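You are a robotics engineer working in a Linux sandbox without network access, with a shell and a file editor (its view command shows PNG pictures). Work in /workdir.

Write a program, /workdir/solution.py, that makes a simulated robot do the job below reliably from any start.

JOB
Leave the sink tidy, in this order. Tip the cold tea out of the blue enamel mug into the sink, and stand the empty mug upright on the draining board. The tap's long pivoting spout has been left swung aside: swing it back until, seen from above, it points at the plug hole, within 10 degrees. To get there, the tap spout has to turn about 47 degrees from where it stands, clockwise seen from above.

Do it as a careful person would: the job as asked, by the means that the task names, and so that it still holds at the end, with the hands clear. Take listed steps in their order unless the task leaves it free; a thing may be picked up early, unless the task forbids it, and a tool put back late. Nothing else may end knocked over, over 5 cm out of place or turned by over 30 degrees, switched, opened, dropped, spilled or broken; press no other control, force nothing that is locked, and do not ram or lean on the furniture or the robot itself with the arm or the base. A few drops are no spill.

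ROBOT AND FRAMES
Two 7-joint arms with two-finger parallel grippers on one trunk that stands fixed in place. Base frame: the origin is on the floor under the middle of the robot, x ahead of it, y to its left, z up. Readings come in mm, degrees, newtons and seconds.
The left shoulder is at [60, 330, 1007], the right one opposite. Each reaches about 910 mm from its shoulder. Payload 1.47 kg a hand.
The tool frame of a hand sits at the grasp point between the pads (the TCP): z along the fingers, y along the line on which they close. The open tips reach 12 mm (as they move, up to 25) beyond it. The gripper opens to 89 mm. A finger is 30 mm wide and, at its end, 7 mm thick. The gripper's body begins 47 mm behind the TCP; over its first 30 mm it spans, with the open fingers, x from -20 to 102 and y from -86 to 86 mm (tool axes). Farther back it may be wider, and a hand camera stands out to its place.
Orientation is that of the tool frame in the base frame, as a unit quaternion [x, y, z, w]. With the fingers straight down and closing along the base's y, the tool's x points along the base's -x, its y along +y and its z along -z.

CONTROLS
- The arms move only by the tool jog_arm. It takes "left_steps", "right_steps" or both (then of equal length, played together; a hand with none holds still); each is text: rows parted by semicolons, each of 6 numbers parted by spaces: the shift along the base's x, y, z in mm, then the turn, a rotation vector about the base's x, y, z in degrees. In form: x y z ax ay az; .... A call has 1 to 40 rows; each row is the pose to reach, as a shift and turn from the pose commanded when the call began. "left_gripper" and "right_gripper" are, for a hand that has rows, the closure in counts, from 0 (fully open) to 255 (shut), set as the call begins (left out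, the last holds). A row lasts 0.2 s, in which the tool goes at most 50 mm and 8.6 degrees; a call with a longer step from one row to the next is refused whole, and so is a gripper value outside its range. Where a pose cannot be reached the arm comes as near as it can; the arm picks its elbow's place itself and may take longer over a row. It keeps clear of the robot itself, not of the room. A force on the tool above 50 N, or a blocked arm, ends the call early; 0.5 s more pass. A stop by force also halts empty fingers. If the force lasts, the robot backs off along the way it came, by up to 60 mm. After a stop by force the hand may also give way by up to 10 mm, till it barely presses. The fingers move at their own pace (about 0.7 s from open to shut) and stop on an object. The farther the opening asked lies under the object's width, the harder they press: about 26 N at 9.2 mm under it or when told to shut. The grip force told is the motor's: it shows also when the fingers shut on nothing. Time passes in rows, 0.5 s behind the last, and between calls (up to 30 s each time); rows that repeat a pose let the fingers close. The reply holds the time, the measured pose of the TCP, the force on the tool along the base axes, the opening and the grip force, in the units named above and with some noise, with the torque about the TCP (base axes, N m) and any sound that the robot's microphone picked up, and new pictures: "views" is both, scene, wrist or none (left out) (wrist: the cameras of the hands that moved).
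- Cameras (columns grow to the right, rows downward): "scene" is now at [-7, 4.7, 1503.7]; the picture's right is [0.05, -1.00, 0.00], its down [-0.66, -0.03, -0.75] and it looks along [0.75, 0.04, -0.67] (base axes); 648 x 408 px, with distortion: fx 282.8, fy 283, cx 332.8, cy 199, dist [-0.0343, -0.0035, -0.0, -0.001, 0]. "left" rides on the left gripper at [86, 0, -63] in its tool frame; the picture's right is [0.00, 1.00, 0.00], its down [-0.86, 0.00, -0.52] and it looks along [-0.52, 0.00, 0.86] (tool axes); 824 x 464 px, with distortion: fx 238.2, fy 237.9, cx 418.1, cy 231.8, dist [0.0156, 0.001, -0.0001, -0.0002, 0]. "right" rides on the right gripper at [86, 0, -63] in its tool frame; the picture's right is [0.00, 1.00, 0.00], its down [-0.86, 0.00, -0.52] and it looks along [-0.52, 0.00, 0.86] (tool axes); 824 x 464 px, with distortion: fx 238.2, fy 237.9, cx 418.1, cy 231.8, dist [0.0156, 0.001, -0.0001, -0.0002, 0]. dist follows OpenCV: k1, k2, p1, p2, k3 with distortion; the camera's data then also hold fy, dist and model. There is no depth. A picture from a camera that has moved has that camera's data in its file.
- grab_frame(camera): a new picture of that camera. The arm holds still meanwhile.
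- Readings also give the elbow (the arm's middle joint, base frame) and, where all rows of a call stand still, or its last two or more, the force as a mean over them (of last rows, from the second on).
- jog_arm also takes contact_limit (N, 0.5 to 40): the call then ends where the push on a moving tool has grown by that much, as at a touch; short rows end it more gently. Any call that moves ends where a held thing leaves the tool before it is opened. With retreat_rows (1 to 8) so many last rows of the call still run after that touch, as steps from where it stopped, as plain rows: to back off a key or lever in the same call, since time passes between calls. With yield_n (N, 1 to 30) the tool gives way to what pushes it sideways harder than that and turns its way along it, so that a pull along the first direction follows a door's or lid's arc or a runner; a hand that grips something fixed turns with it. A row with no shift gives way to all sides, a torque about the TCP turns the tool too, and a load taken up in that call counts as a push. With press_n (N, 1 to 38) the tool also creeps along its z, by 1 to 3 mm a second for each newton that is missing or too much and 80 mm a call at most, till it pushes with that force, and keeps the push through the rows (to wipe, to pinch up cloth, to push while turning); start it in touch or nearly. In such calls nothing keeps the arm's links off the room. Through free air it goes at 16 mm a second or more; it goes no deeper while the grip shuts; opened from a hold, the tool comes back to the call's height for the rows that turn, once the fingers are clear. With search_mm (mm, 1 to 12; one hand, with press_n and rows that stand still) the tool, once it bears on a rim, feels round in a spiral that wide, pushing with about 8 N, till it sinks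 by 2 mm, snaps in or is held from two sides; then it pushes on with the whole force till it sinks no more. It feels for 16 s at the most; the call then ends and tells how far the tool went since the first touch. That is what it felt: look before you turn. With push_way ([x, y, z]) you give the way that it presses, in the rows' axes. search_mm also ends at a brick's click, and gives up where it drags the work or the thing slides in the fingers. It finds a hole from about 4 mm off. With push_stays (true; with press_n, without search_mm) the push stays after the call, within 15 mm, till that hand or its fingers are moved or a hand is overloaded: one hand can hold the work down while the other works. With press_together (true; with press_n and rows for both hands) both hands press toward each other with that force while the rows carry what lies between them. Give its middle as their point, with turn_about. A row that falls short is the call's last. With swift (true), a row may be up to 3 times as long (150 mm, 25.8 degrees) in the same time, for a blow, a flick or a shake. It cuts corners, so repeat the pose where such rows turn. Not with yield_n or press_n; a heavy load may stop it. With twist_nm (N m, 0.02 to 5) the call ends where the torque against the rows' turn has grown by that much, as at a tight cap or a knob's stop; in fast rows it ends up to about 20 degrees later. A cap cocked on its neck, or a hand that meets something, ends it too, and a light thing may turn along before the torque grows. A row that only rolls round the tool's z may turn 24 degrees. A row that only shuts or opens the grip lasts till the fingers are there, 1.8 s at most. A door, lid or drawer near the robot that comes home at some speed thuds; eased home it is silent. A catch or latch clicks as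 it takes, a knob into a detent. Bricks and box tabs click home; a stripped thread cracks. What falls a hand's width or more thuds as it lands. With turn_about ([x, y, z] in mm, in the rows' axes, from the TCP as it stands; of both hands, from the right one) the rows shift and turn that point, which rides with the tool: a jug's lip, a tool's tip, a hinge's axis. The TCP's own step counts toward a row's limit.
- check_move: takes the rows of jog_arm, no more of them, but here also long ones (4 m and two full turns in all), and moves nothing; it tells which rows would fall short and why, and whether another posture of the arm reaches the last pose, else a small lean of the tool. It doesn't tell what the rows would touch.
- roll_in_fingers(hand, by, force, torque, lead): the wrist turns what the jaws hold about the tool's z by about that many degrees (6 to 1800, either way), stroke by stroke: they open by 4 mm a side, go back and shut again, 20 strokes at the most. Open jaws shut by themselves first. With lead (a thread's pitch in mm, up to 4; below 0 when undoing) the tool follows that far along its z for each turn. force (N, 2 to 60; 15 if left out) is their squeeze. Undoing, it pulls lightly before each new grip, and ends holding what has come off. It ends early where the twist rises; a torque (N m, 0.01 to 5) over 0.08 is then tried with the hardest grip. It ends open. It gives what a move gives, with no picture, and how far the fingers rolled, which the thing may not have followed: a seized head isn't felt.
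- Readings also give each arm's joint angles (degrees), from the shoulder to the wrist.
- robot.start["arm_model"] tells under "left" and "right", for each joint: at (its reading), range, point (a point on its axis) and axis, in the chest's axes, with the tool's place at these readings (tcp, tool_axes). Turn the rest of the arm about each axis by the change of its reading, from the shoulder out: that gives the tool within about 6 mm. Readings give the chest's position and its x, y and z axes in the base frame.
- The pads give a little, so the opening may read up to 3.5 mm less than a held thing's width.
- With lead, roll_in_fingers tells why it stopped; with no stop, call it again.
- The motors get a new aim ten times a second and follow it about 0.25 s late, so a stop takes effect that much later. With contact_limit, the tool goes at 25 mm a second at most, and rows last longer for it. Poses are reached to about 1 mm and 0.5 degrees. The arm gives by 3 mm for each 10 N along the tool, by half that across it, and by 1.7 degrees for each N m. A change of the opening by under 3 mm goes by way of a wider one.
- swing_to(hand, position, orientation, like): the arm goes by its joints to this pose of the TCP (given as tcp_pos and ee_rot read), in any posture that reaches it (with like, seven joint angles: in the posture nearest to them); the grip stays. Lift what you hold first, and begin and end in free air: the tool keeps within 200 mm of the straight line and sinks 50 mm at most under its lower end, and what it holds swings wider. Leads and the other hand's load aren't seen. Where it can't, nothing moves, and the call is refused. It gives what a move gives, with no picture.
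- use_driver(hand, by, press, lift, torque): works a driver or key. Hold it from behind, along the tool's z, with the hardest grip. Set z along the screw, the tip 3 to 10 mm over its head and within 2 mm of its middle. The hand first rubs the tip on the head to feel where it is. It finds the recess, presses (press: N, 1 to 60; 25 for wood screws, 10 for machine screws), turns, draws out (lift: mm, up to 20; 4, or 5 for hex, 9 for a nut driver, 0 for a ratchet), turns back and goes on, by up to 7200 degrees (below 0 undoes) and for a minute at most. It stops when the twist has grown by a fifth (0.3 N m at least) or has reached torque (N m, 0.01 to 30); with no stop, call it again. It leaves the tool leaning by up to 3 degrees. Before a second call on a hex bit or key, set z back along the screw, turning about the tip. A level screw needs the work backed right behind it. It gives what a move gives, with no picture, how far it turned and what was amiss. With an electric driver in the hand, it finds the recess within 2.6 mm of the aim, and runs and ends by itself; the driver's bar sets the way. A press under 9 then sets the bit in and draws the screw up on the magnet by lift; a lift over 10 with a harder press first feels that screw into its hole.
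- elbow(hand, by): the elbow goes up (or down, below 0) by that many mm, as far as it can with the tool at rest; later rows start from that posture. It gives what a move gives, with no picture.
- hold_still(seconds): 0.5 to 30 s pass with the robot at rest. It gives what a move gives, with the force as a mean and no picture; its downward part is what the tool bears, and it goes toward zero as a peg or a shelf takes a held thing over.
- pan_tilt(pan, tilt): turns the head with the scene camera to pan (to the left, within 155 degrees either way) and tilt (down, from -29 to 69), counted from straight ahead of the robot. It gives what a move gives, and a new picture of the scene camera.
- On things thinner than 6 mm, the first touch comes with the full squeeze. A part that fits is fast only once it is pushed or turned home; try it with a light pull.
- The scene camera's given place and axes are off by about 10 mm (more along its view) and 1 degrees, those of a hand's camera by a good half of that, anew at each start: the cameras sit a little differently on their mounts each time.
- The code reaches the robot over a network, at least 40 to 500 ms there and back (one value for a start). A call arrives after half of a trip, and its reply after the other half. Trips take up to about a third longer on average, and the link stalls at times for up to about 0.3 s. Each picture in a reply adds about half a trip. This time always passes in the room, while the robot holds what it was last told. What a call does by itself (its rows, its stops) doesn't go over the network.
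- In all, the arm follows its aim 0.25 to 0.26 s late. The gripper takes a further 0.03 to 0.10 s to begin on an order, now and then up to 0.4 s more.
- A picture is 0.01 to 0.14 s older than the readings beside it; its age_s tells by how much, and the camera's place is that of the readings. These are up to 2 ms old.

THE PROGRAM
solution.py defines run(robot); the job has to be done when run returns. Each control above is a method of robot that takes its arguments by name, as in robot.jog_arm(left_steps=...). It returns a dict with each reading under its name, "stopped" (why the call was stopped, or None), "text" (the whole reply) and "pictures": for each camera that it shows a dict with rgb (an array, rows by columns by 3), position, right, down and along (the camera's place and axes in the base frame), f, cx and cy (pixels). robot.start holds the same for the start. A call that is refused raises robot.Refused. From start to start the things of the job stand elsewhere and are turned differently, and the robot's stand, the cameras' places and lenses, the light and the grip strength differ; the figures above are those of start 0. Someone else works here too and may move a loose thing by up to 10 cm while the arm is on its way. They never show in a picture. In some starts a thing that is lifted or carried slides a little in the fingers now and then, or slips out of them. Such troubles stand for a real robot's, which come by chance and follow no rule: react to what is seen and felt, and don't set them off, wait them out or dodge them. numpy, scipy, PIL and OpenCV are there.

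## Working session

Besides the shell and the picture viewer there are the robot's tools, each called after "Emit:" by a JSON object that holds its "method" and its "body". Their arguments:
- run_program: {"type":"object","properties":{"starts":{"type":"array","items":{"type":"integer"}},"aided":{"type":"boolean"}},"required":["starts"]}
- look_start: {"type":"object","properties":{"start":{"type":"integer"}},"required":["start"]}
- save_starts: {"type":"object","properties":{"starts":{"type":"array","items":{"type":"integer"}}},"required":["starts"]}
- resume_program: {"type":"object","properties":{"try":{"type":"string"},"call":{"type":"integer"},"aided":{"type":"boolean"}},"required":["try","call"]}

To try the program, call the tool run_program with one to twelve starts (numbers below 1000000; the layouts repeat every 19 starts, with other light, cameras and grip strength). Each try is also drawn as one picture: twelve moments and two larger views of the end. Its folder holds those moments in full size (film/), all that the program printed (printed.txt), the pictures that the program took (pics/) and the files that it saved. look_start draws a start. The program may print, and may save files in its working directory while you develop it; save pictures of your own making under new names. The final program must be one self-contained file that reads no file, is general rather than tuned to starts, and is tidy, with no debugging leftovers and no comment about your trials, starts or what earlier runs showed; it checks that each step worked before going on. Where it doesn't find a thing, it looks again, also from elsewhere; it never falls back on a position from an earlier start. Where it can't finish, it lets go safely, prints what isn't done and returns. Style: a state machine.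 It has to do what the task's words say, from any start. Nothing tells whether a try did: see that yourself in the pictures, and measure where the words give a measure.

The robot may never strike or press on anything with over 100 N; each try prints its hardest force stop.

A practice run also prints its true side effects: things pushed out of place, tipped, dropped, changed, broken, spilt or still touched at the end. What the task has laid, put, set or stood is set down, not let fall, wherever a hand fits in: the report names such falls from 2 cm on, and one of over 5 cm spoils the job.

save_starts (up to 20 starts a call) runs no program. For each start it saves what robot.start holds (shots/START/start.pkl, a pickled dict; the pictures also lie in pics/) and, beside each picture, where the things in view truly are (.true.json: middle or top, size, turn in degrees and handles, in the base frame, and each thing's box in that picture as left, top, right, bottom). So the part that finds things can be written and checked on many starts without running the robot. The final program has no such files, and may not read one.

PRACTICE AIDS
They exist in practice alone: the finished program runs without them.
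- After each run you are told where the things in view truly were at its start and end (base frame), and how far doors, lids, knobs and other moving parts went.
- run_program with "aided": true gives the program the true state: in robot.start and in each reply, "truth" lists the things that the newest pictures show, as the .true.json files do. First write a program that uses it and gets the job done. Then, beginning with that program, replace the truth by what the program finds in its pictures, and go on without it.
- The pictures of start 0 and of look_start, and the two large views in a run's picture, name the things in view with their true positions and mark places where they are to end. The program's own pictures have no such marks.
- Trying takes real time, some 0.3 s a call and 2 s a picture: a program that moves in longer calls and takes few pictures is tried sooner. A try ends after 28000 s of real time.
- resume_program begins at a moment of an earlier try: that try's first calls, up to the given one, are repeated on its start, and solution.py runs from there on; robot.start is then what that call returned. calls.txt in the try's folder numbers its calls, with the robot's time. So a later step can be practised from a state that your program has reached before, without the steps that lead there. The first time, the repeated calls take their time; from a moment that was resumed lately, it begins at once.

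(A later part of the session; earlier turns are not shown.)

View /workdir/runs/005_start0/film.png

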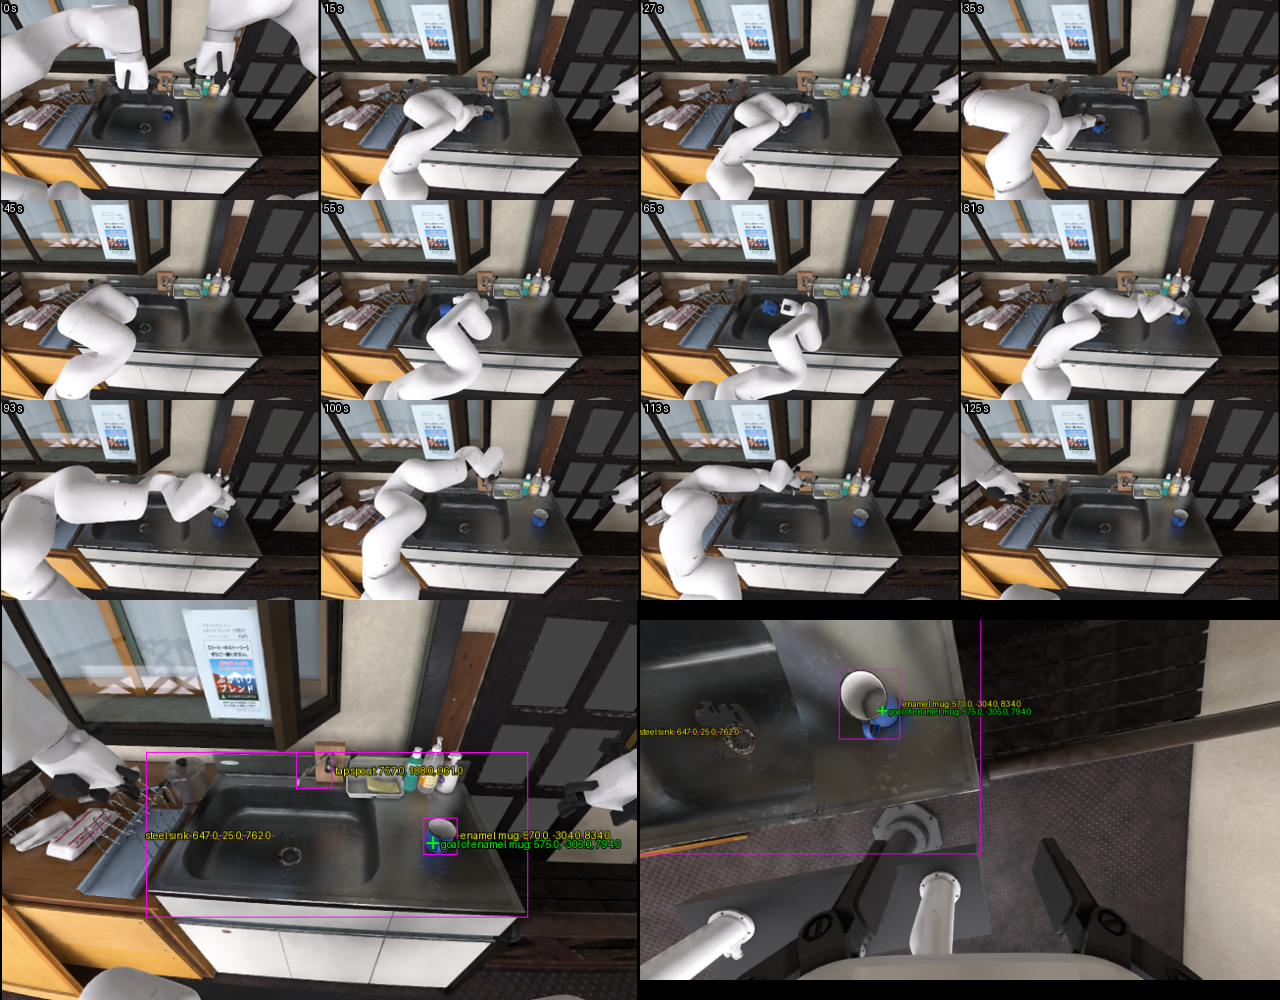

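Emit:
{"method": "run_program", "body": {"starts": [1,3,5,6,7,8], "aided": true}}

```text
start 1: the program ran to its end; ended at 112 s after 71 calls; force stops 0; side effects: none; picture: runs/006_start1/film.png
truly, at the start (base frame, mm): enamel mug middle [678.0, 94.0, 680.0], turned -14.0 degrees; steel sink middle [647.0, 75.0, 762.0], turned -90.0 degrees; draining board top [575.0, -255.0, 794.0], turned -90.0 degrees; tap spout middle [745.0, 92.0, 961.0], turned to 40.0 degrees (shut 0.0, open 40.0)
truly, at the end (base frame, mm): enamel mug middle [554.0, -266.0, 834.0], turned -50.0 degrees; steel sink middle [647.0, 75.0, 762.0], turned -90.0 degrees; draining board top [575.0, -255.0, 794.0], turned -90.0 degrees; tap spout middle [757.0, 157.0, 961.0], turned to -5.8 degrees (shut 0.0, open 40.0)
truly, parts that move: tap spout turns from 0 (shut) to 40 (open) degrees: 40 at the start, -5.8 to 40 on the way, -5.8 at the end; tap lever turns from 0 (shut) to 80 (open) degrees: -0 at the start, -0 to -0 on the way, -0 at the end; sink drawer slides from 0 (shut) to 330 (open) mm: 0 at the start, 0 to 0 on the way, 0 at the end; hand gel pump slides from 0 (shut) to 12 (open) mm: -0 at the start, -0 to -0 on the way, -0 at the end; foam soap pump slides from 0 (shut) to 14 (open) mm: -0 at the start, -0 to -0 on the way, -0 at the end
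 [706.9, 84.0, 967.2] [22.6, 26.3, 3.1, 92.5, -37.1, 38.2, 62.9] F [0.6, 0.4, 0.9] [0.02, -0.03, -0.01] w 54.0 0.1 None []
96.5 grip [706.9, 83.9, 967.1] [22.6, 26.3, 3.1, 92.5, -37.1, 38.2, 62.9] F [0.11, 0.22, -0.29] [0.04, 0.03, 0.01] w 17.1 0.2 None []
   look  {'name': 'enamel mug', 'centre': [554.0, -266.0, 834.0], 'size': [118.0, 86.0, 80.0], 'yaw': -50.0, 'tilt': 0, 'foot_top_z': [794.0, 874.0], 'handles': [[591.0, -309.0, 845.0]]} 40.0
98.4 move [702.5, 108.5, 967.4] [14.8, 22.0, 6.8, 100.9, -33.2, 28.0, 47.1] F [1.1, -0.7, 0.2] [-0.01, 0.01, 0.04] w 17.1 0.7 None []
   look  {'name': 'enamel mug', 'centre': [554.0, -266.0, 834.0], 'size': [118.0, 86.0, 80.0], 'yaw': -50.0, 'tilt': 0, 'foot_top_z': [794.0, 874.0], 'handles': [[591.0, -309.0, 845.0]]} 29.0
100.3 move [706.1, 134.7, 966.7] [3.0, 20.8, 15.2, 104.9, -22.7, 21.6, 23.7] F [0.3, 0.8, 0.4] [-0.02, 0.02, -0.03] w 17.1 0.0 None []
   look  {'name': 'enamel mug', 'centre': [554.0, -266.0, 834.0], 'size': [118.0, 86.0, 80.0], 'yaw': -50.0, 'tilt': 0, 'foot_top_z': [794.0, 874.0], 'handles': [[591.0, -309.0, 845.0]]} 16.4
102.0 move [711.5, 156.7, 966.3] [-10.6, 22.0, 26.8, 106.2, -11.7, 19.4, -0.6] F [-0.7, 0.1, 0.2] [0.02, 0.0, 0.04] w 17.1 0.7 None []
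   look  {'name': 'enamel mug', 'centre': [554.0, -266.0, 834.0], 'size': [118.0, 86.0, 80.0], 'yaw': -50.0, 'tilt': 0, 'foot_top_z': [794.0, 874.0], 'handles': [[591.0, -309.0, 845.0]]} 6.4
103.9 move [723.5, 180.3, 967.0] [-23.4, 26.9, 38.5, 102.1, -3.7, 24.1, -23.4] F [-0.6, -0.5, 0.1] [0.01, -0.02, -0.05] w 17.1 0.3 None []
   look  {'name': 'enamel mug', 'centre': [554.0, -266.0, 834.0], 'size': [118.0, 86.0, 80.0], 'yaw': -50.0, 'tilt': 0, 'foot_top_z': [794.0, 874.0], 'handles': [[591.0, -309.0, 845.0]]} -5.8
105.0 grip [723.5, 180.2, 966.9] [-23.4, 26.9, 38.4, 102.1, -3.7, 24.1, -23.3] F [0.02, 0.02, -0.01] [0.0, 0.01, 0.0] w 54.1 0.1 None []
107.3 move [723.5, 179.6, 1037.6] [-24.5, 22.4, 40.2, 95.9, -1.1, 34.0, -23.4] F [0.9, 0.8, -0.8] [0.01, -0.02, 0.0] w 54.3 0.1 None []
   look  {'name': 'enamel mug', 'centre': [554.0, -266.0, 834.0], 'size': [118.0, 86.0, 80.0], 'yaw': -50.0, 'tilt': 0, 'foot_top_z': [794.0, 874.0], 'handles': [[591.0, -309.0, 845.0]]} -5.8
110.4 move [450.8, 300.3, 1139.2] [-36.0, -41.1, 19.0, 132.2, 43.0, 68.8, -62.0] F [-0.4, 0.1, 1.1] [0.03, 0.03, -0.01] w 53.8 0.1 None []
112.5 park [370.0, 460.4, 1160.2] [9.5, -45.4, -20.6, 125.8, -15.5, 77.6, 2.9] F [0.0, -0.6, -0.9] [-0.01, 0.0, 0.01] w 54.4 0.1 None []

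start 3: the program ran to its end; ended at 133 s after 70 calls; force stops 0; side effects: mug tipped; picture: runs/006_start3/film.png
truly, at the start (base frame, mm): enamel mug middle [553.0, 11.0, 680.0], turned 69.0 degrees; steel sink middle [597.0, 25.0, 762.0], turned -90.0 degrees; draining board top [525.0, -305.0, 794.0], turned -90.0 degrees; tap spout middle [695.0, 42.0, 961.0], turned to 40.0 degrees (shut 0.0, open 40.0)
truly, at the end (base frame, mm): enamel mug middle [414.0, 113.0, 688.0], turned -155.0 degrees; steel sink middle [597.0, 25.0, 762.0], turned -90.0 degrees; draining board top [525.0, -305.0, 794.0], turned -90.0 degrees; tap spout middle [707.0, 107.0, 961.0], turned to -5.8 degrees (shut 0.0, open 40.0)
truly, parts that move: tap spout turns from 0 (shut) to 40 (open) degrees: 40 at the start, -5.8 to 40 on the way, -5.8 at the end; tap lever turns from 0 (shut) to 80 (open) degrees: -0 at the start, -0 to -0 on the way, -0 at the end; sink drawer slides from 0 (shut) to 330 (open) mm: 0 at the start, 0 to 0 on the way, 0 at the end; centre sink door turns from 0 (shut) to 100 (open) degrees: 0 at the start, 0 to 0 on the way, 0 at the end; hand gel pump slides from 0 (shut) to 12 (open) mm: -0 at the start, -0 to -0 on the way, -0 at the end; foam soap pump slides from 0 (shut) to 14 (open) mm: -0 at the start, -0 to -0 on the way, -0 at the end
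.4, 966.0] [21.6, 23.5, 12.5, 96.2, -44.7, 43.2, 73.4] F [-0.6, -0.2, -0.2] [0.01, -0.01, -0.01] w 54.0 0.1 None []
112.9 grip [657.0, 32.4, 966.1] [21.6, 23.5, 12.5, 96.2, -44.6, 43.3, 73.4] F [0.06, -0.12, 0.08] [0.0, 0.03, 0.0] w 17.0 0.0 None []
   look  {'name': 'enamel mug', 'centre': [414.0, 113.0, 688.0], 'size': [118.0, 86.0, 80.0], 'yaw': -155.0, 'tilt': 88, 'foot_top_z': [623.0, 754.0], 'handles': [[372.0, 82.0, 713.0]]} 40.0
115.4 move [652.6, 57.7, 966.1] [14.3, 18.2, 14.5, 105.8, -41.7, 31.1, 59.6] F [0.6, -0.6, -0.6] [-0.02, 0.01, -0.01] w 17.0 0.1 None []
   look  {'name': 'enamel mug', 'centre': [414.0, 113.0, 688.0], 'size': [118.0, 86.0, 80.0], 'yaw': -155.0, 'tilt': 88, 'foot_top_z': [623.0, 754.0], 'handles': [[372.0, 82.0, 713.0]]} 29.2
118.0 move [654.7, 84.6, 966.3] [4.9, 15.8, 18.9, 111.5, -32.6, 22.1, 38.3] F [0.6, -0.6, 0.2] [-0.02, -0.01, -0.02] w 17.0 0.2 None []
   look  {'name': 'enamel mug', 'centre': [414.0, 113.0, 688.0], 'size': [118.0, 86.0, 80.0], 'yaw': -155.0, 'tilt': 88, 'foot_top_z': [623.0, 754.0], 'handles': [[372.0, 82.0, 713.0]]} 16.7
120.4 move [662.8, 107.1, 967.4] [-8.2, 16.3, 29.0, 113.8, -18.0, 17.6, 11.0] F [-0.1, -0.2, -0.3] [0.04, -0.01, -0.01] w 17.0 0.0 None []
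   look  {'name': 'enamel mug', 'centre': [414.0, 113.0, 688.0], 'size': [118.0, 86.0, 80.0], 'yaw': -155.0, 'tilt': 88, 'foot_top_z': [623.0, 754.0], 'handles': [[372.0, 82.0, 713.0]]} 5.8
122.9 move [673.7, 130.1, 966.5] [-23.7, 20.2, 42.8, 112.4, -5.5, 19.0, -16.0] F [-0.3, -0.9, 0.0] [0.04, -0.02, 0.02] w 17.0 0.0 None []
   look  {'name': 'enamel mug', 'centre': [414.0, 113.0, 688.0], 'size': [118.0, 86.0, 80.0], 'yaw': -155.0, 'tilt': 88, 'foot_top_z': [623.0, 754.0], 'handles': [[372.0, 82.0, 713.0]]} -5.8
124.8 grip [673.7, 129.8, 966.5] [-23.7, 20.2, 42.8, 112.4, -5.5, 19.0, -15.9] F [-0.05, 0.04, -0.09] [0.03, -0.03, 0.0] w 54.1 0.0 None []
127.2 move [673.2, 130.9, 1038.2] [-27.0, 14.8, 46.5, 106.1, 0.1, 30.2, -18.4] F [1.0, 0.4, 0.6] [0.01, 0.02, -0.01] w 54.1 0.0 None []
   look  {'name': 'enamel mug', 'centre': [414.0, 113.0, 688.0], 'size': [118.0, 86.0, 80.0], 'yaw': -155.0, 'tilt': 88, 'foot_top_z': [623.0, 754.0], 'handles': [[372.0, 82.0, 713.0]]} -5.8
130.9 move [450.2, 300.4, 1138.2] [-32.8, -40.3, 17.0, 132.3, 41.2, 67.7, -60.9] F [0.5, 1.0, -0.3] [-0.02, -0.02, -0.02] w 54.1 0.1 None []
133.2 park [370.3, 459.7, 1159.6] [9.5, -45.6, -20.4, 126.2, -15.6, 77.2, 3.0] F [-0.2, -0.3, 0.3] [0.03, -0.02, 0.02] w 54.1 0.0 None []

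start 5: the program ran to its end; ended at 127 s after 70 calls; force stops 0; side effects: none; picture: runs/006_start5/film.png
truly, at the start (base frame, mm): enamel mug middle [597.0, -73.0, 680.0], turned -59.0 degrees; steel sink middle [647.0, -25.0, 762.0], turned -90.0 degrees; draining board top [575.0, -355.0, 794.0], turned -90.0 degrees; tap spout middle [745.0, -8.0, 961.0], turned to 40.0 degrees (shut 0.0, open 40.0)
truly, at the end (base frame, mm): enamel mug middle [529.0, -340.0, 834.0], turned -54.0 degrees; steel sink middle [647.0, -25.0, 762.0], turned -90.0 degrees; draining board top [575.0, -355.0, 794.0], turned -90.0 degrees; tap spout middle [757.0, 57.0, 961.0], turned to -5.7 degrees (shut 0.0, open 40.0)
truly, parts that move: tap spout turns from 0 (shut) to 40 (open) degrees: 40 at the start, -5.7 to 40 on the way, -5.7 at the end; tap lever turns from 0 (shut) to 80 (open) degrees: -0 at the start, -0 to -0 on the way, -0 at the end; sink drawer slides from 0 (shut) to 330 (open) mm: 0 at the start, 0 to 0 on the way, 0 at the end; centre sink door turns from 0 (shut) to 100 (open) degrees: 0 at the start, 0 to 0 on the way, 0 at the end; hand gel pump slides from 0 (shut) to 12 (open) mm: -0 at the start, -0 to -0 on the way, -0 at the end; foam soap pump slides from 0 (shut) to 14 (open) mm: -0 at the start, -0 to -0 on the way, -0 at the end
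ove [707.1, -16.4, 966.3] [28.5, 37.5, 8.0, 74.8, -40.4, 49.3, 68.5] F [0.0, -0.3, 0.5] [0.01, -0.01, 0.01] w 53.6 0.1 None []
106.1 grip [707.1, -16.5, 966.3] [28.5, 37.5, 8.1, 74.7, -40.3, 49.3, 68.5] F [-0.04, -0.02, -0.09] [0.0, -0.03, -0.01] w 17.8 0.1 None []
   look  {'name': 'enamel mug', 'centre': [529.0, -340.0, 834.0], 'size': [118.0, 86.0, 80.0], 'yaw': -54.0, 'tilt': 0, 'foot_top_z': [794.0, 874.0], 'handles': [[562.0, -387.0, 845.0]]} 40.0
108.5 move [702.9, 8.3, 966.9] [21.3, 31.1, 11.2, 86.3, -39.2, 38.3, 56.9] F [0.0, -0.5, 1.0] [0.0, -0.01, 0.01] w 17.8 0.5 None []
   look  {'name': 'enamel mug', 'centre': [529.0, -340.0, 834.0], 'size': [118.0, 86.0, 80.0], 'yaw': -54.0, 'tilt': 0, 'foot_top_z': [794.0, 874.0], 'handles': [[562.0, -387.0, 845.0]]} 29.1
110.8 move [704.8, 33.2, 966.3] [11.5, 28.1, 17.0, 93.5, -33.9, 29.0, 39.2] F [0.1, 0.4, 0.3] [0.01, 0.0, -0.01] w 18.1 0.6 None []
   look  {'name': 'enamel mug', 'centre': [529.0, -340.0, 834.0], 'size': [118.0, 86.0, 80.0], 'yaw': -54.0, 'tilt': 0, 'foot_top_z': [794.0, 874.0], 'handles': [[562.0, -387.0, 845.0]]} 17.6
113.2 move [712.5, 58.2, 966.4] [0.0, 28.3, 25.9, 96.5, -26.2, 24.2, 18.3] F [-0.3, -1.3, 0.3] [0.0, 0.02, -0.01] w 17.6 0.0 None []
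   look  {'name': 'enamel mug', 'centre': [529.0, -340.0, 834.0], 'size': [118.0, 86.0, 80.0], 'yaw': -54.0, 'tilt': 0, 'foot_top_z': [794.0, 874.0], 'handles': [[562.0, -387.0, 845.0]]} 5.4
116.1 move [723.6, 79.3, 966.5] [-11.6, 31.9, 36.6, 95.2, -19.5, 25.2, -3.3] F [0.0, 0.1, 0.4] [0.02, -0.02, 0.0] w 17.6 0.1 None []
   look  {'name': 'enamel mug', 'centre': [529.0, -340.0, 834.0], 'size': [118.0, 86.0, 80.0], 'yaw': -54.0, 'tilt': 0, 'foot_top_z': [794.0, 874.0], 'handles': [[562.0, -387.0, 845.0]]} -5.7
117.8 grip [723.6, 79.2, 966.4] [-11.6, 31.9, 36.6, 95.2, -19.5, 25.1, -3.3] F [-0.03, 0.02, -0.1] [0.02, -0.01, 0.02] w 53.8 0.0 None []
120.1 move [724.2, 79.7, 1037.7] [-13.3, 28.3, 40.0, 88.8, -15.1, 34.9, -6.2] F [-0.3, 1.0, -0.1] [-0.02, -0.01, 0.0] w 53.8 0.0 None []
   look  {'name': 'enamel mug', 'centre': [529.0, -340.0, 834.0], 'size': [118.0, 86.0, 80.0], 'yaw': -54.0, 'tilt': 0, 'foot_top_z': [794.0, 874.0], 'handles': [[562.0, -387.0, 845.0]]} -5.7
124.7 move [449.3, 301.7, 1138.7] [-34.9, -40.9, 18.1, 132.3, 42.3, 68.6, -62.0] F [-0.8, -0.4, 0.2] [0.02, 0.0, -0.01] w 53.8 0.1 None []
126.9 park [370.4, 460.0, 1160.5] [9.4, -45.5, -20.5, 126.0, -15.4, 77.2, 3.0] F [-0.1, -0.2, -0.4] [-0.02, 0.02, 0.02] w 53.8 0.0 None []

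start 6: the program ran to its end; ended at 122 s after 70 calls; force stops 0; side effects: none; picture: runs/006_start6/film.png
truly, at the start (base frame, mm): enamel mug middle [657.0, -30.0, 680.0], turned -32.0 degrees; steel sink middle [647.0, -25.0, 762.0], turned -90.0 degrees; draining board top [575.0, -355.0, 794.0], turned -90.0 degrees; tap spout middle [745.0, -8.0, 961.0], turned to 40.0 degrees (shut 0.0, open 40.0)
truly, at the end (base frame, mm): enamel mug middle [595.0, -365.0, 834.0], turned -44.0 degrees; steel sink middle [647.0, -25.0, 762.0], turned -90.0 degrees; draining board top [575.0, -355.0, 794.0], turned -90.0 degrees; tap spout middle [757.0, 57.0, 961.0], turned to -5.7 degrees (shut 0.0, open 40.0)
truly, parts that move: tap spout turns from 0 (shut) to 40 (open) degrees: 40 at the start, -5.7 to 40 on the way, -5.7 at the end; tap lever turns from 0 (shut) to 80 (open) degrees: -0 at the start, -0 to -0 on the way, -0 at the end; sink drawer slides from 0 (shut) to 330 (open) mm: 0 at the start, 0 to 0 on the way, 0 at the end; hand gel pump slides from 0 (shut) to 12 (open) mm: -0 at the start, -0 to -0 on the way, -0 at the end; foam soap pump slides from 0 (shut) to 14 (open) mm: -0 at the start, -0 to -0 on the way, -0 at the end
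ve [705.5, -16.9, 966.4] [28.6, 37.3, 8.1, 74.9, -40.7, 49.6, 68.8] F [0.7, 0.3, -0.3] [0.01, 0.01, 0.02] w 53.8 0.0 None []
102.9 grip [705.4, -17.0, 966.4] [28.6, 37.3, 8.2, 74.9, -40.7, 49.6, 68.7] F [-0.23, 0.17, 0.13] [-0.01, -0.01, -0.02] w 16.6 0.1 None []
   look  {'name': 'enamel mug', 'centre': [595.0, -365.0, 834.0], 'size': [118.0, 86.0, 80.0], 'yaw': -44.0, 'tilt': 0, 'foot_top_z': [794.0, 874.0], 'handles': [[636.0, -404.0, 845.0]]} 40.0
105.0 move [703.5, 8.4, 966.9] [20.9, 31.2, 11.6, 86.3, -39.1, 37.9, 56.5] F [0.0, 0.1, 0.4] [0.03, 0.04, 0.02] w 16.6 0.0 None []
   look  {'name': 'enamel mug', 'centre': [595.0, -365.0, 834.0], 'size': [118.0, 86.0, 80.0], 'yaw': -44.0, 'tilt': 0, 'foot_top_z': [794.0, 874.0], 'handles': [[636.0, -404.0, 845.0]]} 28.7
107.2 move [704.5, 33.5, 967.3] [11.7, 27.9, 16.9, 93.7, -34.5, 28.9, 39.9] F [0.0, -0.7, 0.7] [0.01, 0.0, -0.02] w 16.6 0.1 None []
   look  {'name': 'enamel mug', 'centre': [595.0, -365.0, 834.0], 'size': [118.0, 86.0, 80.0], 'yaw': -44.0, 'tilt': 0, 'foot_top_z': [794.0, 874.0], 'handles': [[636.0, -404.0, 845.0]]} 17.3
109.4 move [712.3, 57.4, 966.5] [-0.4, 28.5, 26.4, 96.4, -25.9, 24.3, 18.1] F [0.1, -0.4, 0.2] [-0.01, -0.02, -0.01] w 16.6 0.2 None []
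   look  {'name': 'enamel mug', 'centre': [595.0, -365.0, 834.0], 'size': [118.0, 86.0, 80.0], 'yaw': -44.0, 'tilt': 0, 'foot_top_z': [794.0, 874.0], 'handles': [[636.0, -404.0, 845.0]]} 5.8
111.6 move [723.7, 79.5, 966.3] [-12.2, 32.0, 37.2, 95.2, -19.3, 25.2, -3.9] F [0.0, -0.6, 0.1] [-0.01, 0.0, 0.0] w 16.6 0.6 None []
   look  {'name': 'enamel mug', 'centre': [595.0, -365.0, 834.0], 'size': [118.0, 86.0, 80.0], 'yaw': -44.0, 'tilt': 0, 'foot_top_z': [794.0, 874.0], 'handles': [[636.0, -404.0, 845.0]]} -5.7
113.2 grip [723.5, 79.5, 966.1] [-12.2, 32.0, 37.2, 95.3, -19.2, 25.2, -3.9] F [-0.11, 0.01, -0.05] [0.01, 0.04, 0.02] w 53.9 0.0 None []
115.4 move [724.0, 80.4, 1037.4] [-13.1, 28.1, 39.8, 89.0, -15.5, 34.8, -5.5] F [-0.1, 1.3, 1.1] [0.01, -0.03, 0.03] w 53.9 0.0 None []
   look  {'name': 'enamel mug', 'centre': [595.0, -365.0, 834.0], 'size': [118.0, 86.0, 80.0], 'yaw': -44.0, 'tilt': 0, 'foot_top_z': [794.0, 874.0], 'handles': [[636.0, -404.0, 845.0]]} -5.7
119.2 move [450.4, 300.5, 1138.3] [-33.8, -40.8, 17.9, 132.5, 41.7, 67.6, -61.0] F [0.0, 1.1, -0.4] [0.03, -0.02, 0.01] w 53.9 0.1 None []
121.5 park [370.2, 460.4, 1159.8] [9.6, -45.4, -20.6, 125.9, -15.7, 77.6, 3.2] F [0.3, -0.2, -0.1] [-0.01, 0.03, -0.01] w 53.9 0.1 None []

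start 7: the program ran to its end; ended at 114 s after 70 calls; force stops 0; side effects: none; picture: runs/006_start7/film.png
truly, at the start (base frame, mm): enamel mug middle [760.0, 299.0, 680.0], turned 69.0 degrees; steel sink middle [697.0, 25.0, 762.0], turned -90.0 degrees; draining board top [625.0, -305.0, 794.0], turned -90.0 degrees; tap spout middle [795.0, 42.0, 961.0], turned to 40.0 degrees (shut 0.0, open 40.0)
truly, at the end (base frame, mm): enamel mug middle [601.0, -271.0, 834.0], turned 12.0 degrees; steel sink middle [697.0, 25.0, 762.0], turned -90.0 degrees; draining board top [625.0, -305.0, 794.0], turned -90.0 degrees; tap spout middle [807.0, 107.0, 961.0], turned to -6.0 degrees (shut 0.0, open 40.0)
truly, parts that move: tap spout turns from 0 (shut) to 40 (open) degrees: 40 at the start, -6 to 40 on the way, -6 at the end; tap lever turns from 0 (shut) to 80 (open) degrees: -0 at the start, -0 to -0 on the way, -0 at the end; sink drawer slides from 0 (shut) to 330 (open) mm: 0 at the start, 0 to 0 on the way, 0 at the end; hand gel pump slides from 0 (shut) to 12 (open) mm: -0 at the start, -0 to -0 on the way, -0 at the end; foam soap pump slides from 0 (shut) to 14 (open) mm: -0 at the start, -0 to -0 on the way, -0 at the end

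92.8 move [756.4, 32.9, 967.7] [26.5, 38.0, 2.8, 77.5, -50.6, 39.4, 74.3] F [0.0, -0.8, -0.6] [0.03, -0.02, 0.0] w 54.6 0.1 None []
93.9 grip [756.4, 33.1, 967.8] [26.7, 37.8, 2.5, 78.0, -51.3, 38.8, 75.1] F [0.04, 0.45, -0.04] [-0.01, 0.02, 0.0] w 17.3 0.1 None []
   look  {'name': 'enamel mug', 'centre': [601.0, -271.0, 834.0], 'size': [118.0, 86.0, 80.0], 'yaw': 12.0, 'tilt': 0, 'foot_top_z': [794.0, 874.0], 'handles': [[657.0, -260.0, 845.0]]} 40.0
95.8 move [752.8, 58.3, 965.6] [18.8, 32.6, 5.4, 88.4, -51.1, 24.9, 64.3] F [0.2, -0.3, 0.9] [-0.01, 0.03, 0.0] w 17.3 0.0 None []
   look  {'name': 'enamel mug', 'centre': [601.0, -271.0, 834.0], 'size': [118.0, 86.0, 80.0], 'yaw': 12.0, 'tilt': 0, 'foot_top_z': [794.0, 874.0], 'handles': [[657.0, -260.0, 845.0]]} 28.9
97.6 move [754.6, 83.0, 967.2] [7.5, 30.9, 12.9, 94.0, -46.0, 14.8, 46.1] F [-0.7, -0.9, 0.1] [-0.06, -0.02, -0.02] w 17.3 0.4 None []
   look  {'name': 'enamel mug', 'centre': [601.0, -271.0, 834.0], 'size': [118.0, 86.0, 80.0], 'yaw': 12.0, 'tilt': 0, 'foot_top_z': [794.0, 874.0], 'handles': [[657.0, -260.0, 845.0]]} 17.5
99.5 move [762.2, 108.9, 966.6] [-10.4, 34.1, 30.2, 95.6, -36.6, 11.7, 20.0] F [-0.5, -0.3, 0.0] [0.0, 0.02, -0.04] w 17.3 0.2 None []
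   look  {'name': 'enamel mug', 'centre': [601.0, -271.0, 834.0], 'size': [118.0, 86.0, 80.0], 'yaw': 12.0, 'tilt': 0, 'foot_top_z': [794.0, 874.0], 'handles': [[657.0, -260.0, 845.0]]} 5.2
102.0 move [773.6, 129.0, 966.0] [-25.3, 42.4, 47.6, 92.8, -31.9, 15.4, -3.5] F [-0.1, 1.3, -0.4] [0.03, 0.02, 0.03] w 17.3 0.0 None []
   look  {'name': 'enamel mug', 'centre': [601.0, -271.0, 834.0], 'size': [118.0, 86.0, 80.0], 'yaw': 12.0, 'tilt': 0, 'foot_top_z': [794.0, 874.0], 'handles': [[657.0, -260.0, 845.0]]} -6.0
103.3 grip [773.6, 129.0, 965.9] [-25.3, 42.4, 47.5, 92.8, -32.0, 15.4, -3.5] F [-0.12, 0.05, 0.39] [0.03, -0.04, -0.01] w 54.5 0.1 None []
105.4 move [774.1, 130.8, 1037.2] [-27.9, 38.5, 53.1, 88.4, -27.3, 24.4, -6.4] F [0.0, 0.1, -0.2] [-0.01, 0.03, 0.05] w 54.5 0.0 None []
   look  {'name': 'enamel mug', 'centre': [601.0, -271.0, 834.0], 'size': [118.0, 86.0, 80.0], 'yaw': 12.0, 'tilt': 0, 'foot_top_z': [794.0, 874.0], 'handles': [[657.0, -260.0, 845.0]]} -6.0
109.6 move [450.4, 299.9, 1140.8] [-130.7, 60.7, 141.2, 141.9, -26.1, 47.5, -9.9] F [0.4, 0.1, 0.1] [0.0, -0.02, -0.03] w 54.5 0.1 None []
114.1 park [370.2, 460.5, 1160.2] [9.4, -45.7, -20.5, 126.1, -15.5, 77.2, 2.8] F [-0.6, 0.6, 0.0] [0.03, 0.0, 0.01] w 53.8 0.0 None []

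start 8: the program ran to its end; ended at 136 s after 70 calls; force stops 0; side effects: none; picture: runs/006_start8/film.png
truly, at the start (base frame, mm): enamel mug middle [717.0, 37.0, 680.0], turned -85.0 degrees; steel sink middle [697.0, -25.0, 762.0], turned -90.0 degrees; draining board top [625.0, -355.0, 794.0], turned -90.0 degrees; tap spout middle [795.0, -8.0, 961.0], turned to 40.0 degrees (shut 0.0, open 40.0)
truly, at the end (base frame, mm): enamel mug middle [620.0, -364.0, 834.0], turned -120.0 degrees; steel sink middle [697.0, -25.0, 762.0], turned -90.0 degrees; draining board top [625.0, -355.0, 794.0], turned -90.0 degrees; tap spout middle [807.0, 57.0, 961.0], turned to -6.0 degrees (shut 0.0, open 40.0)
truly, parts that move: tap spout turns from 0 (shut) to 40 (open) degrees: 40 at the start, -6 to 40 on the way, -6 at the end; tap lever turns from 0 (shut) to 80 (open) degrees: -0 at the start, -0 to -0 on the way, -0 at the end; sink drawer slides from 0 (shut) to 330 (open) mm: 0 at the start, 0 to 0 on the way, 0 at the end; hand gel pump slides from 0 (shut) to 12 (open) mm: -0 at the start, -0 to -0 on the way, -0 at the end; foam soap pump slides from 0 (shut) to 14 (open) mm: -0 at the start, -0 to -0 on the way, -0 at the end
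[756.9, -16.1, 965.7] [29.4, 44.5, 5.6, 67.1, -51.8, 45.9, 75.1] F [1.0, 0.1, 0.4] [-0.01, 0.02, -0.02] w 54.5 0.1 None []
109.8 grip [757.0, -16.2, 965.9] [29.4, 44.5, 5.6, 67.0, -51.8, 45.9, 75.1] F [0.02, 0.09, -0.04] [0.0, -0.04, 0.01] w 16.9 0.0 None []
   look  {'name': 'enamel mug', 'centre': [620.0, -364.0, 834.0], 'size': [118.0, 86.0, 80.0], 'yaw': -120.0, 'tilt': 0, 'foot_top_z': [794.0, 874.0], 'handles': [[592.0, -413.0, 845.0]]} 40.0
112.3 move [753.6, 8.0, 967.3] [21.4, 37.4, 8.7, 80.3, -52.3, 30.9, 65.8] F [-0.2, 0.2, 0.5] [-0.01, -0.02, -0.02] w 16.9 0.2 None []
   look  {'name': 'enamel mug', 'centre': [620.0, -364.0, 834.0], 'size': [118.0, 86.0, 80.0], 'yaw': -120.0, 'tilt': 0, 'foot_top_z': [794.0, 874.0], 'handles': [[592.0, -413.0, 845.0]]} 28.7
114.8 move [754.0, 33.7, 967.2] [12.1, 34.4, 13.7, 87.7, -49.7, 20.0, 52.0] F [-0.4, -0.7, -1.0] [0.0, -0.01, -0.03] w 16.9 0.6 None []
   look  {'name': 'enamel mug', 'centre': [620.0, -364.0, 834.0], 'size': [118.0, 86.0, 80.0], 'yaw': -120.0, 'tilt': 0, 'foot_top_z': [794.0, 874.0], 'handles': [[592.0, -413.0, 845.0]]} 17.1
117.2 move [762.8, 57.2, 966.4] [-2.4, 36.5, 26.7, 90.3, -42.3, 13.9, 28.6] F [0.0, -1.1, -0.5] [-0.01, -0.02, 0.0] w 16.8 0.3 None []
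   look  {'name': 'enamel mug', 'centre': [620.0, -364.0, 834.0], 'size': [118.0, 86.0, 80.0], 'yaw': -120.0, 'tilt': 0, 'foot_top_z': [794.0, 874.0], 'handles': [[592.0, -413.0, 845.0]]} 5.8
119.7 move [772.7, 80.8, 966.8] [-17.8, 43.3, 44.2, 88.9, -35.6, 16.7, 3.5] F [-0.9, -0.7, 0.5] [0.0, 0.01, -0.05] w 17.3 0.6 None []
   look  {'name': 'enamel mug', 'centre': [620.0, -364.0, 834.0], 'size': [118.0, 86.0, 80.0], 'yaw': -120.0, 'tilt': 0, 'foot_top_z': [794.0, 874.0], 'handles': [[592.0, -413.0, 845.0]]} -6.0
121.5 grip [772.7, 80.9, 966.7] [-17.8, 43.3, 44.2, 88.9, -35.6, 16.7, 3.6] F [-0.43, 0.05, -0.02] [-0.03, 0.01, 0.01] w 53.9 0.0 None []
123.9 move [773.8, 79.2, 1035.0] [-19.3, 39.8, 49.0, 84.1, -31.0, 25.3, 0.4] F [0.2, 0.0, 0.7] [0.0, -0.02, 0.0] w 53.9 0.1 None []
   look  {'name': 'enamel mug', 'centre': [620.0, -364.0, 834.0], 'size': [118.0, 86.0, 80.0], 'yaw': -120.0, 'tilt': 0, 'foot_top_z': [794.0, 874.0], 'handles': [[592.0, -413.0, 845.0]]} -6.0
128.2 move [449.6, 300.3, 1140.6] [-129.5, 61.9, 140.7, 142.0, -28.1, 48.1, -8.3] F [0.0, 0.2, 0.1] [-0.02, 0.01, 0.02] w 53.9 0.2 None []
135.5 park [369.8, 460.0, 1160.2] [10.1, -45.8, -20.8, 126.0, -15.9, 77.5, 3.3] F [0.5, 0.9, 0.2] [-0.01, 0.03, 0.0] w 53.9 0.1 None []
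```

```bash
cd /workdir/runs; cut -c1-260 006_start3/printed.txt | sed "s/'name': 'enamel mug', //; s/'size': \[118.0, 86.0, 80.0\], //" | head -70; ls 006_start3/pics | head -20
```

```text
3.6 park [369.6, -460.0, 1160.0] [9.8, -45.7, -20.7, 126.0, -15.6, 77.5, 3.0] F [-0.1, -0.1, 0.4] [-0.01, 0.01, -0.02] w 88.9 0.1 None []
7.3 park [370.0, 459.9, 1160.1] [8.6, -45.5, -20.0, 126.2, -15.1, 77.0, 2.7] F [0.2, 0.4, 0.2] [-0.01, 0.01, -0.01] w 88.7 0.0 None []
grasp right tilt 20.0 pred [32.7] [[ 28.2  37.9   9.3 119.7  12.5   4.  -31.8]]
13.8 move [479.5, 117.8, 929.6] [40.7, 16.9, 6.0, 108.6, 1.5, 34.9, -8.8] F [0.7, -0.1, 0.0] [-0.02, -0.01, -0.01] w 47.0 0.1 None []
   look entry {'centre': [553.0, 11.0, 680.0], 'yaw': 69.0, 'tilt': 0, 'foot_top_z': [640.0, 720.0], 'handles': [[573.0, 64.0, 691.0]]} 40.0
17.0 move [499.4, -11.4, 806.9] [21.8, 19.6, 13.7, 129.5, 10.7, 12.3, -30.0] F [0.0, 0.7, -0.1] [-0.03, 0.01, -0.03] w 47.0 0.0 None []
   look hover {'centre': [553.0, 11.0, 680.0], 'yaw': 69.0, 'tilt': 0, 'foot_top_z': [640.0, 720.0], 'handles': [[573.0, 64.0, 691.0]]} 40.0
19.8 move [507.4, 5.9, 758.8] [27.3, 28.8, 9.6, 124.9, 11.1, 7.8, -29.7] F [0.4, -0.4, -0.9] [0.02, -0.02, 0.0] w 47.0 0.1 None []
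   look near {'centre': [553.0, 11.0, 680.0], 'yaw': 69.0, 'tilt': 0, 'foot_top_z': [640.0, 720.0], 'handles': [[573.0, 64.0, 691.0]]} 40.0
23.5 move [517.4, 16.2, 712.5] [27.6, 37.8, 9.5, 119.8, 10.4, 4.3, -29.9] F [0.1, 0.1, 0.2] [0.01, -0.01, 0.01] w 46.8 0.0 None []
25.3 hold [517.4, 16.2, 712.7] [27.6, 37.8, 9.5, 119.8, 10.4, 4.3, -29.9] F [0.01, -0.05, -0.09] [-0.01, 0.04, 0.04] w 47.3 0.0 None []
   look at {'centre': [553.0, 11.0, 680.0], 'yaw': 69.0, 'tilt': 0, 'foot_top_z': [640.0, 720.0], 'handles': [[573.0, 64.0, 691.0]]} 40.0
27.4 grip [519.4, 15.9, 714.0] [27.9, 37.6, 9.2, 119.8, 10.1, 4.2, -30.0] F [-0.12, -0.47, 2.05] [-0.28, -0.14, 0.0] w 10.8 27.8 None []
   look gripped {'centre': [556.0, 11.0, 681.0], 'yaw': 71.0, 'tilt': 2, 'foot_top_z': [639.0, 724.0], 'handles': [[574.0, 65.0, 694.0]]} 40.0
29.6 move [517.0, 17.1, 735.0] [27.0, 34.3, 10.1, 120.8, 10.6, 6.7, -29.5] F [-0.1, 0.7, -4.0] [0.03, 0.12, -0.03] w 10.0 27.8 None []
31.9 hold [517.1, 17.1, 735.1] [27.0, 34.3, 10.1, 120.8, 10.6, 6.7, -29.5] F [-0.18, 0.13, -2.57] [0.06, 0.06, 0.03] w 10.0 27.7 None []
   look lifted {'centre': [552.0, 13.0, 701.0], 'yaw': 70.0, 'tilt': 5, 'foot_top_z': [655.0, 747.0], 'handles': [[572.0, 65.0, 715.0]]} 40.0
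36.5 move [480.0, 119.6, 849.1] [41.2, 24.5, 5.6, 112.6, 1.1, 22.8, -9.2] F [0.4, 0.3, -2.5] [0.04, 0.01, 0.02] w 2.6 25.1 None []
pred [[ -7.9  91.2  75.8  88.8  82.3  42.5 -71.3]]
39.5 move [462.0, 195.9, 860.2] [48.7, 30.9, 4.2, 100.1, -2.7, 28.7, -0.2] F [-1.0, 0.8, -0.8] [-0.06, -0.1, -0.03] w 0.0 20.3 stopped in row 8 (right hand): the held thing left the tool; the commanded pose is now the measured one []
t: 39.5
left_tcp_pos: [370.0, 460.4, 1159.7]
left_ee_rot: [0.981, 0.087, 0.175, -0.015]
left_contact_force: [0.3, 1.3, -0.1]
left_ft_torque: [-0.04, -0.05, -0.03]
left_gripper_width: 88.7
left_gripper_force: 0.0
left_joint angles: [8.6, -45.5, -20.0, 126.2, -15.1, 77.1, 2.6]
left_elbow: [-108.4, 374.8, 1248.7]
right_tcp_pos: [462.0, 195.9, 860.2]
right_ee_rot: [0.876, 0.449, 0.157, -0.08]
right_contact_force: [-1.0, 0.8, -0.8]
right_ft_torque: [-0.06, -0.1, -0.03]
right_gripper_width: 0.0
right_gripper_force: 20.3
right_joint angles: [48.7, 30.9, 4.2, 100.1, -2.7, 28.7, -0.2]
right_elbow: [187.0, -179.8, 1231.8]
right joints allow a turn about the tool's z of: [210.0, -210.0]
chest position: [-0.1, 0.4, 1006.9]
chest axes: [[1.0, 0.0001, 0.0], [-0.0001, 1.0, -0.0003], [0.0, 0.0003, 1.0]]
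head pan, tilt: [1.7, 44.7]
stopped in row 8 (right hand): the held thing left the tool; the commanded pose is now the measured one
   look upright {'centre': [429.0, 121.0, 693.0], 'yaw': -157.0, 'tilt': 88, 'foot_top_z': [619.0, 767.0], 'handles': [[397.0, 96.0, 734.0]]} 40.0
44.3 pour3 [461.6, 323.2, 929.4] [32.2, 48.7, 29.6, 73.3, 29.4, 36.3, -5.5] F [0.0, -0.2, -0.6] [0.05, 0.04, 0.0] w 0.0 20.7 None []
46.7 hold [461.1, 323.2, 929.8] [32.2, 48.5, 29.6, 73.5, 29.5, 36.1, -5.4] F [-0.01, -0.02, 0.2] [0.0, -0.02, 0.0] w 0.0 20.0 None []
   look  {'centre': [414.0, 113.0, 688.0], 'yaw': -155.0, 'tilt': 88, 'foot_top_z': [623.0, 754.0], 'handles': [[372.0, 82.0, 713.0]]} 40.0
50.3 pour5 [485.1, 303.6, 954.1] [10.6, 57.7, 54.8, 81.9, 56.2, 29.0, -30.1] F [0.3, -0.2, -1.0] [0.05, 0.02, -0.01] w 0.0 19.6 None []
52.6 hold [485.3, 303.7, 954.6] [10.6, 57.7, 54.8, 81.9, 56.1, 29.1, -30.1] F [-0.24, -0.06, -0.04] [-0.01, 0.0, 0.01] w 0.0 19.3 None []
   look  {'centre': [414.0, 113.0, 688.0], 'yaw': -155.0, 'tilt': 88, 'foot_top_z': [623.0, 754.0], 'handles': [[372.0, 82.0, 713.0]]} 40.0
55.5 pour6 [495.9, 285.0, 958.4] [1.4, 66.7, 65.3, 85.8, 70.0, 29.0, -46.9] F [-0.2, 0.3, -0.1] [-0.02, 0.0, 0.01] w 0.0 20.4 None []
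57.8 hold [496.0, 285.0, 958.5] [1.5, 66.7, 65.2, 85.8, 69.9, 29.0, -46.8] F [-0.26, 0.0, -0.13] [-0.03, 0.05, -0.01] w 0.0 20.5 None []
   look  {'centre': [414.0, 113.0, 688.0], 'yaw': -155.0, 'tilt': 88, 'foot_top_z': [623.0, 754.0], 'handles': [[372.0, 82.0, 713.0]]} 40.0
60.9 pour7 [505.3, 267.3, 959.4] [-4.7, 78.3, 72.3, 88.0, 79.0, 33.5, -61.5] F [-0.6, -0.6, 0.6] [-0.06, 0.0, -0.02] w 0.0 20.8 None []
63.2 hold [505.4, 267.4, 959.2] [-4.7, 78.3, 72.2, 88.0, 78.9, 33.5, -61.4] F [0.07, 0.12, 0.04] [-0.02, 0.0, 0.02] w 0.0 20.4 None []
   look  {'centre': [414.0, 113.0, 688.0], 'yaw': -155.0, 'tilt': 88, 'foot_top_z': [623.0, 754.0], 'handles': [[372.0, 82.0, 713.0]]} 40.0
66.2 pour8 [510.9, 248.5, 951.8] [-7.6, 90.6, 75.0, 88.6, 83.2, 43.6, -71.5] F [-0.8, 0.8, -0.9] [0.06, 0.01, -0.03] w 0.0 20.4 None []
68.5 hold [510.9, 248.6, 951.6] [-7.6, 90.6, 75.0, 88.5, 83.2, 43.6, -71.5] F [0.02, 0.12, -0.03] [0.0, 0.0, 0.03] w 0.0 20.3 None []
   look  {'centre': [414.0, 113.0, 688.0], 'yaw': -155.0, 'tilt': 88, 'foot_top_z': [623.0, 754.0], 'handles': [[372.0, 82.0, 713.0]]} 40.0
74.9 move [435.7, 325.0, 872.7] [59.5, 49.6, 1.9, 66.1, -5.6, 44.4, 9.7] F [-0.7, 0.2, -0.3] [0.01, 0.0, 0.0] w 0.0 20.3 None []
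77.2 hold [435.8, 324.8, 871.8] [59.5, 49.6, 2.0, 66.1, -5.6, 44.3, 9.7] F [0.17, -0.02, -0.02] [0.02, -0.02, -0.02] w 0.0 20.3 None []
   look back {'centre': [414.0, 113.0, 688.0], 'yaw': -155.0, 'tilt': 88, 'foot_top_z': [623.0, 754.0], 'handles': [[372.0, 82.0, 713.0]]} 40.0
85.8 move [523.0, -268.1, 896.1] [30.0, -5.9, -22.5, 143.1, -9.5, 22.7, 12.4] F [1.0, -0.2, -0.7] [-0.01, 0.02, 0.0] w 0.0 20.1 None []
   look over {'centre': [414.0, 113.0, 688.0], 'yaw': -155.0, 'tilt': 88, 'foot_top_z': [623.0, 754.0], 'handles': [[372.0, 82.0, 713.0]]} 40.0
90.6 move [522.9, -270.0, 853.4] [30.1, 0.6, -22.8, 145.4, -4.8, 14.2, 8.8] F [-0.1, -0.8, 0.5] [-0.03, -0.01, -0.02] w 0.0 20.8 None []
stand [ 523.1 -269.1  866. ]
   look down {'centre': [414.0, 113.0, 688.0], 'yaw': -155.0, 'tilt': 88, 'foot_top_z': [623.0, 754.0], 'handles': [[372.0, 82.0, 713.0]]} 40.0
92.5 grip [523.0, -270.0, 853.4] [30.1, 0.5, -22.8, 145.4, -4.9, 14.2, 8.9] F [0.11, 0.28, -0.11] [-0.02, 0.0, 0.03] w 46.7 0.0 None []
   look released {'centre': [414.0, 113.0, 688.0], 'yaw': -155.0, 'tilt': 88, 'foot_top_z': [623.0, 754.0], 'handles': [[372.0, 82.0, 713.0]]} 40.0
96.2 move [485.0, -272.4, 957.2] [30.8, -21.3, -22.2, 145.2, -16.8, 35.7, 17.7] F [-0.3, 0.8, -0.5] [-0.02, 0.02, 0.0] w 46.7 0.0 None []
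   look placed {'centre': [414.0, 113.0, 688.0], 'yaw': -155.0, 'tilt': 88, 'foot_top_z': [623.0, 754.0], 'handles': [[372.0, 82.0, 713.0]]} 40.0
000_left.json
000_left.png
000_right.json
000_right.png
000_scene.json
000_scene.png
006_right.json
006_right.png
008_right.json
008_right.png
011_right.json
011_right.png
015_right.json
015_right.png
017_right.json
017_right.png
021_right.json
021_right.png
025_right.json
025_right.png
```

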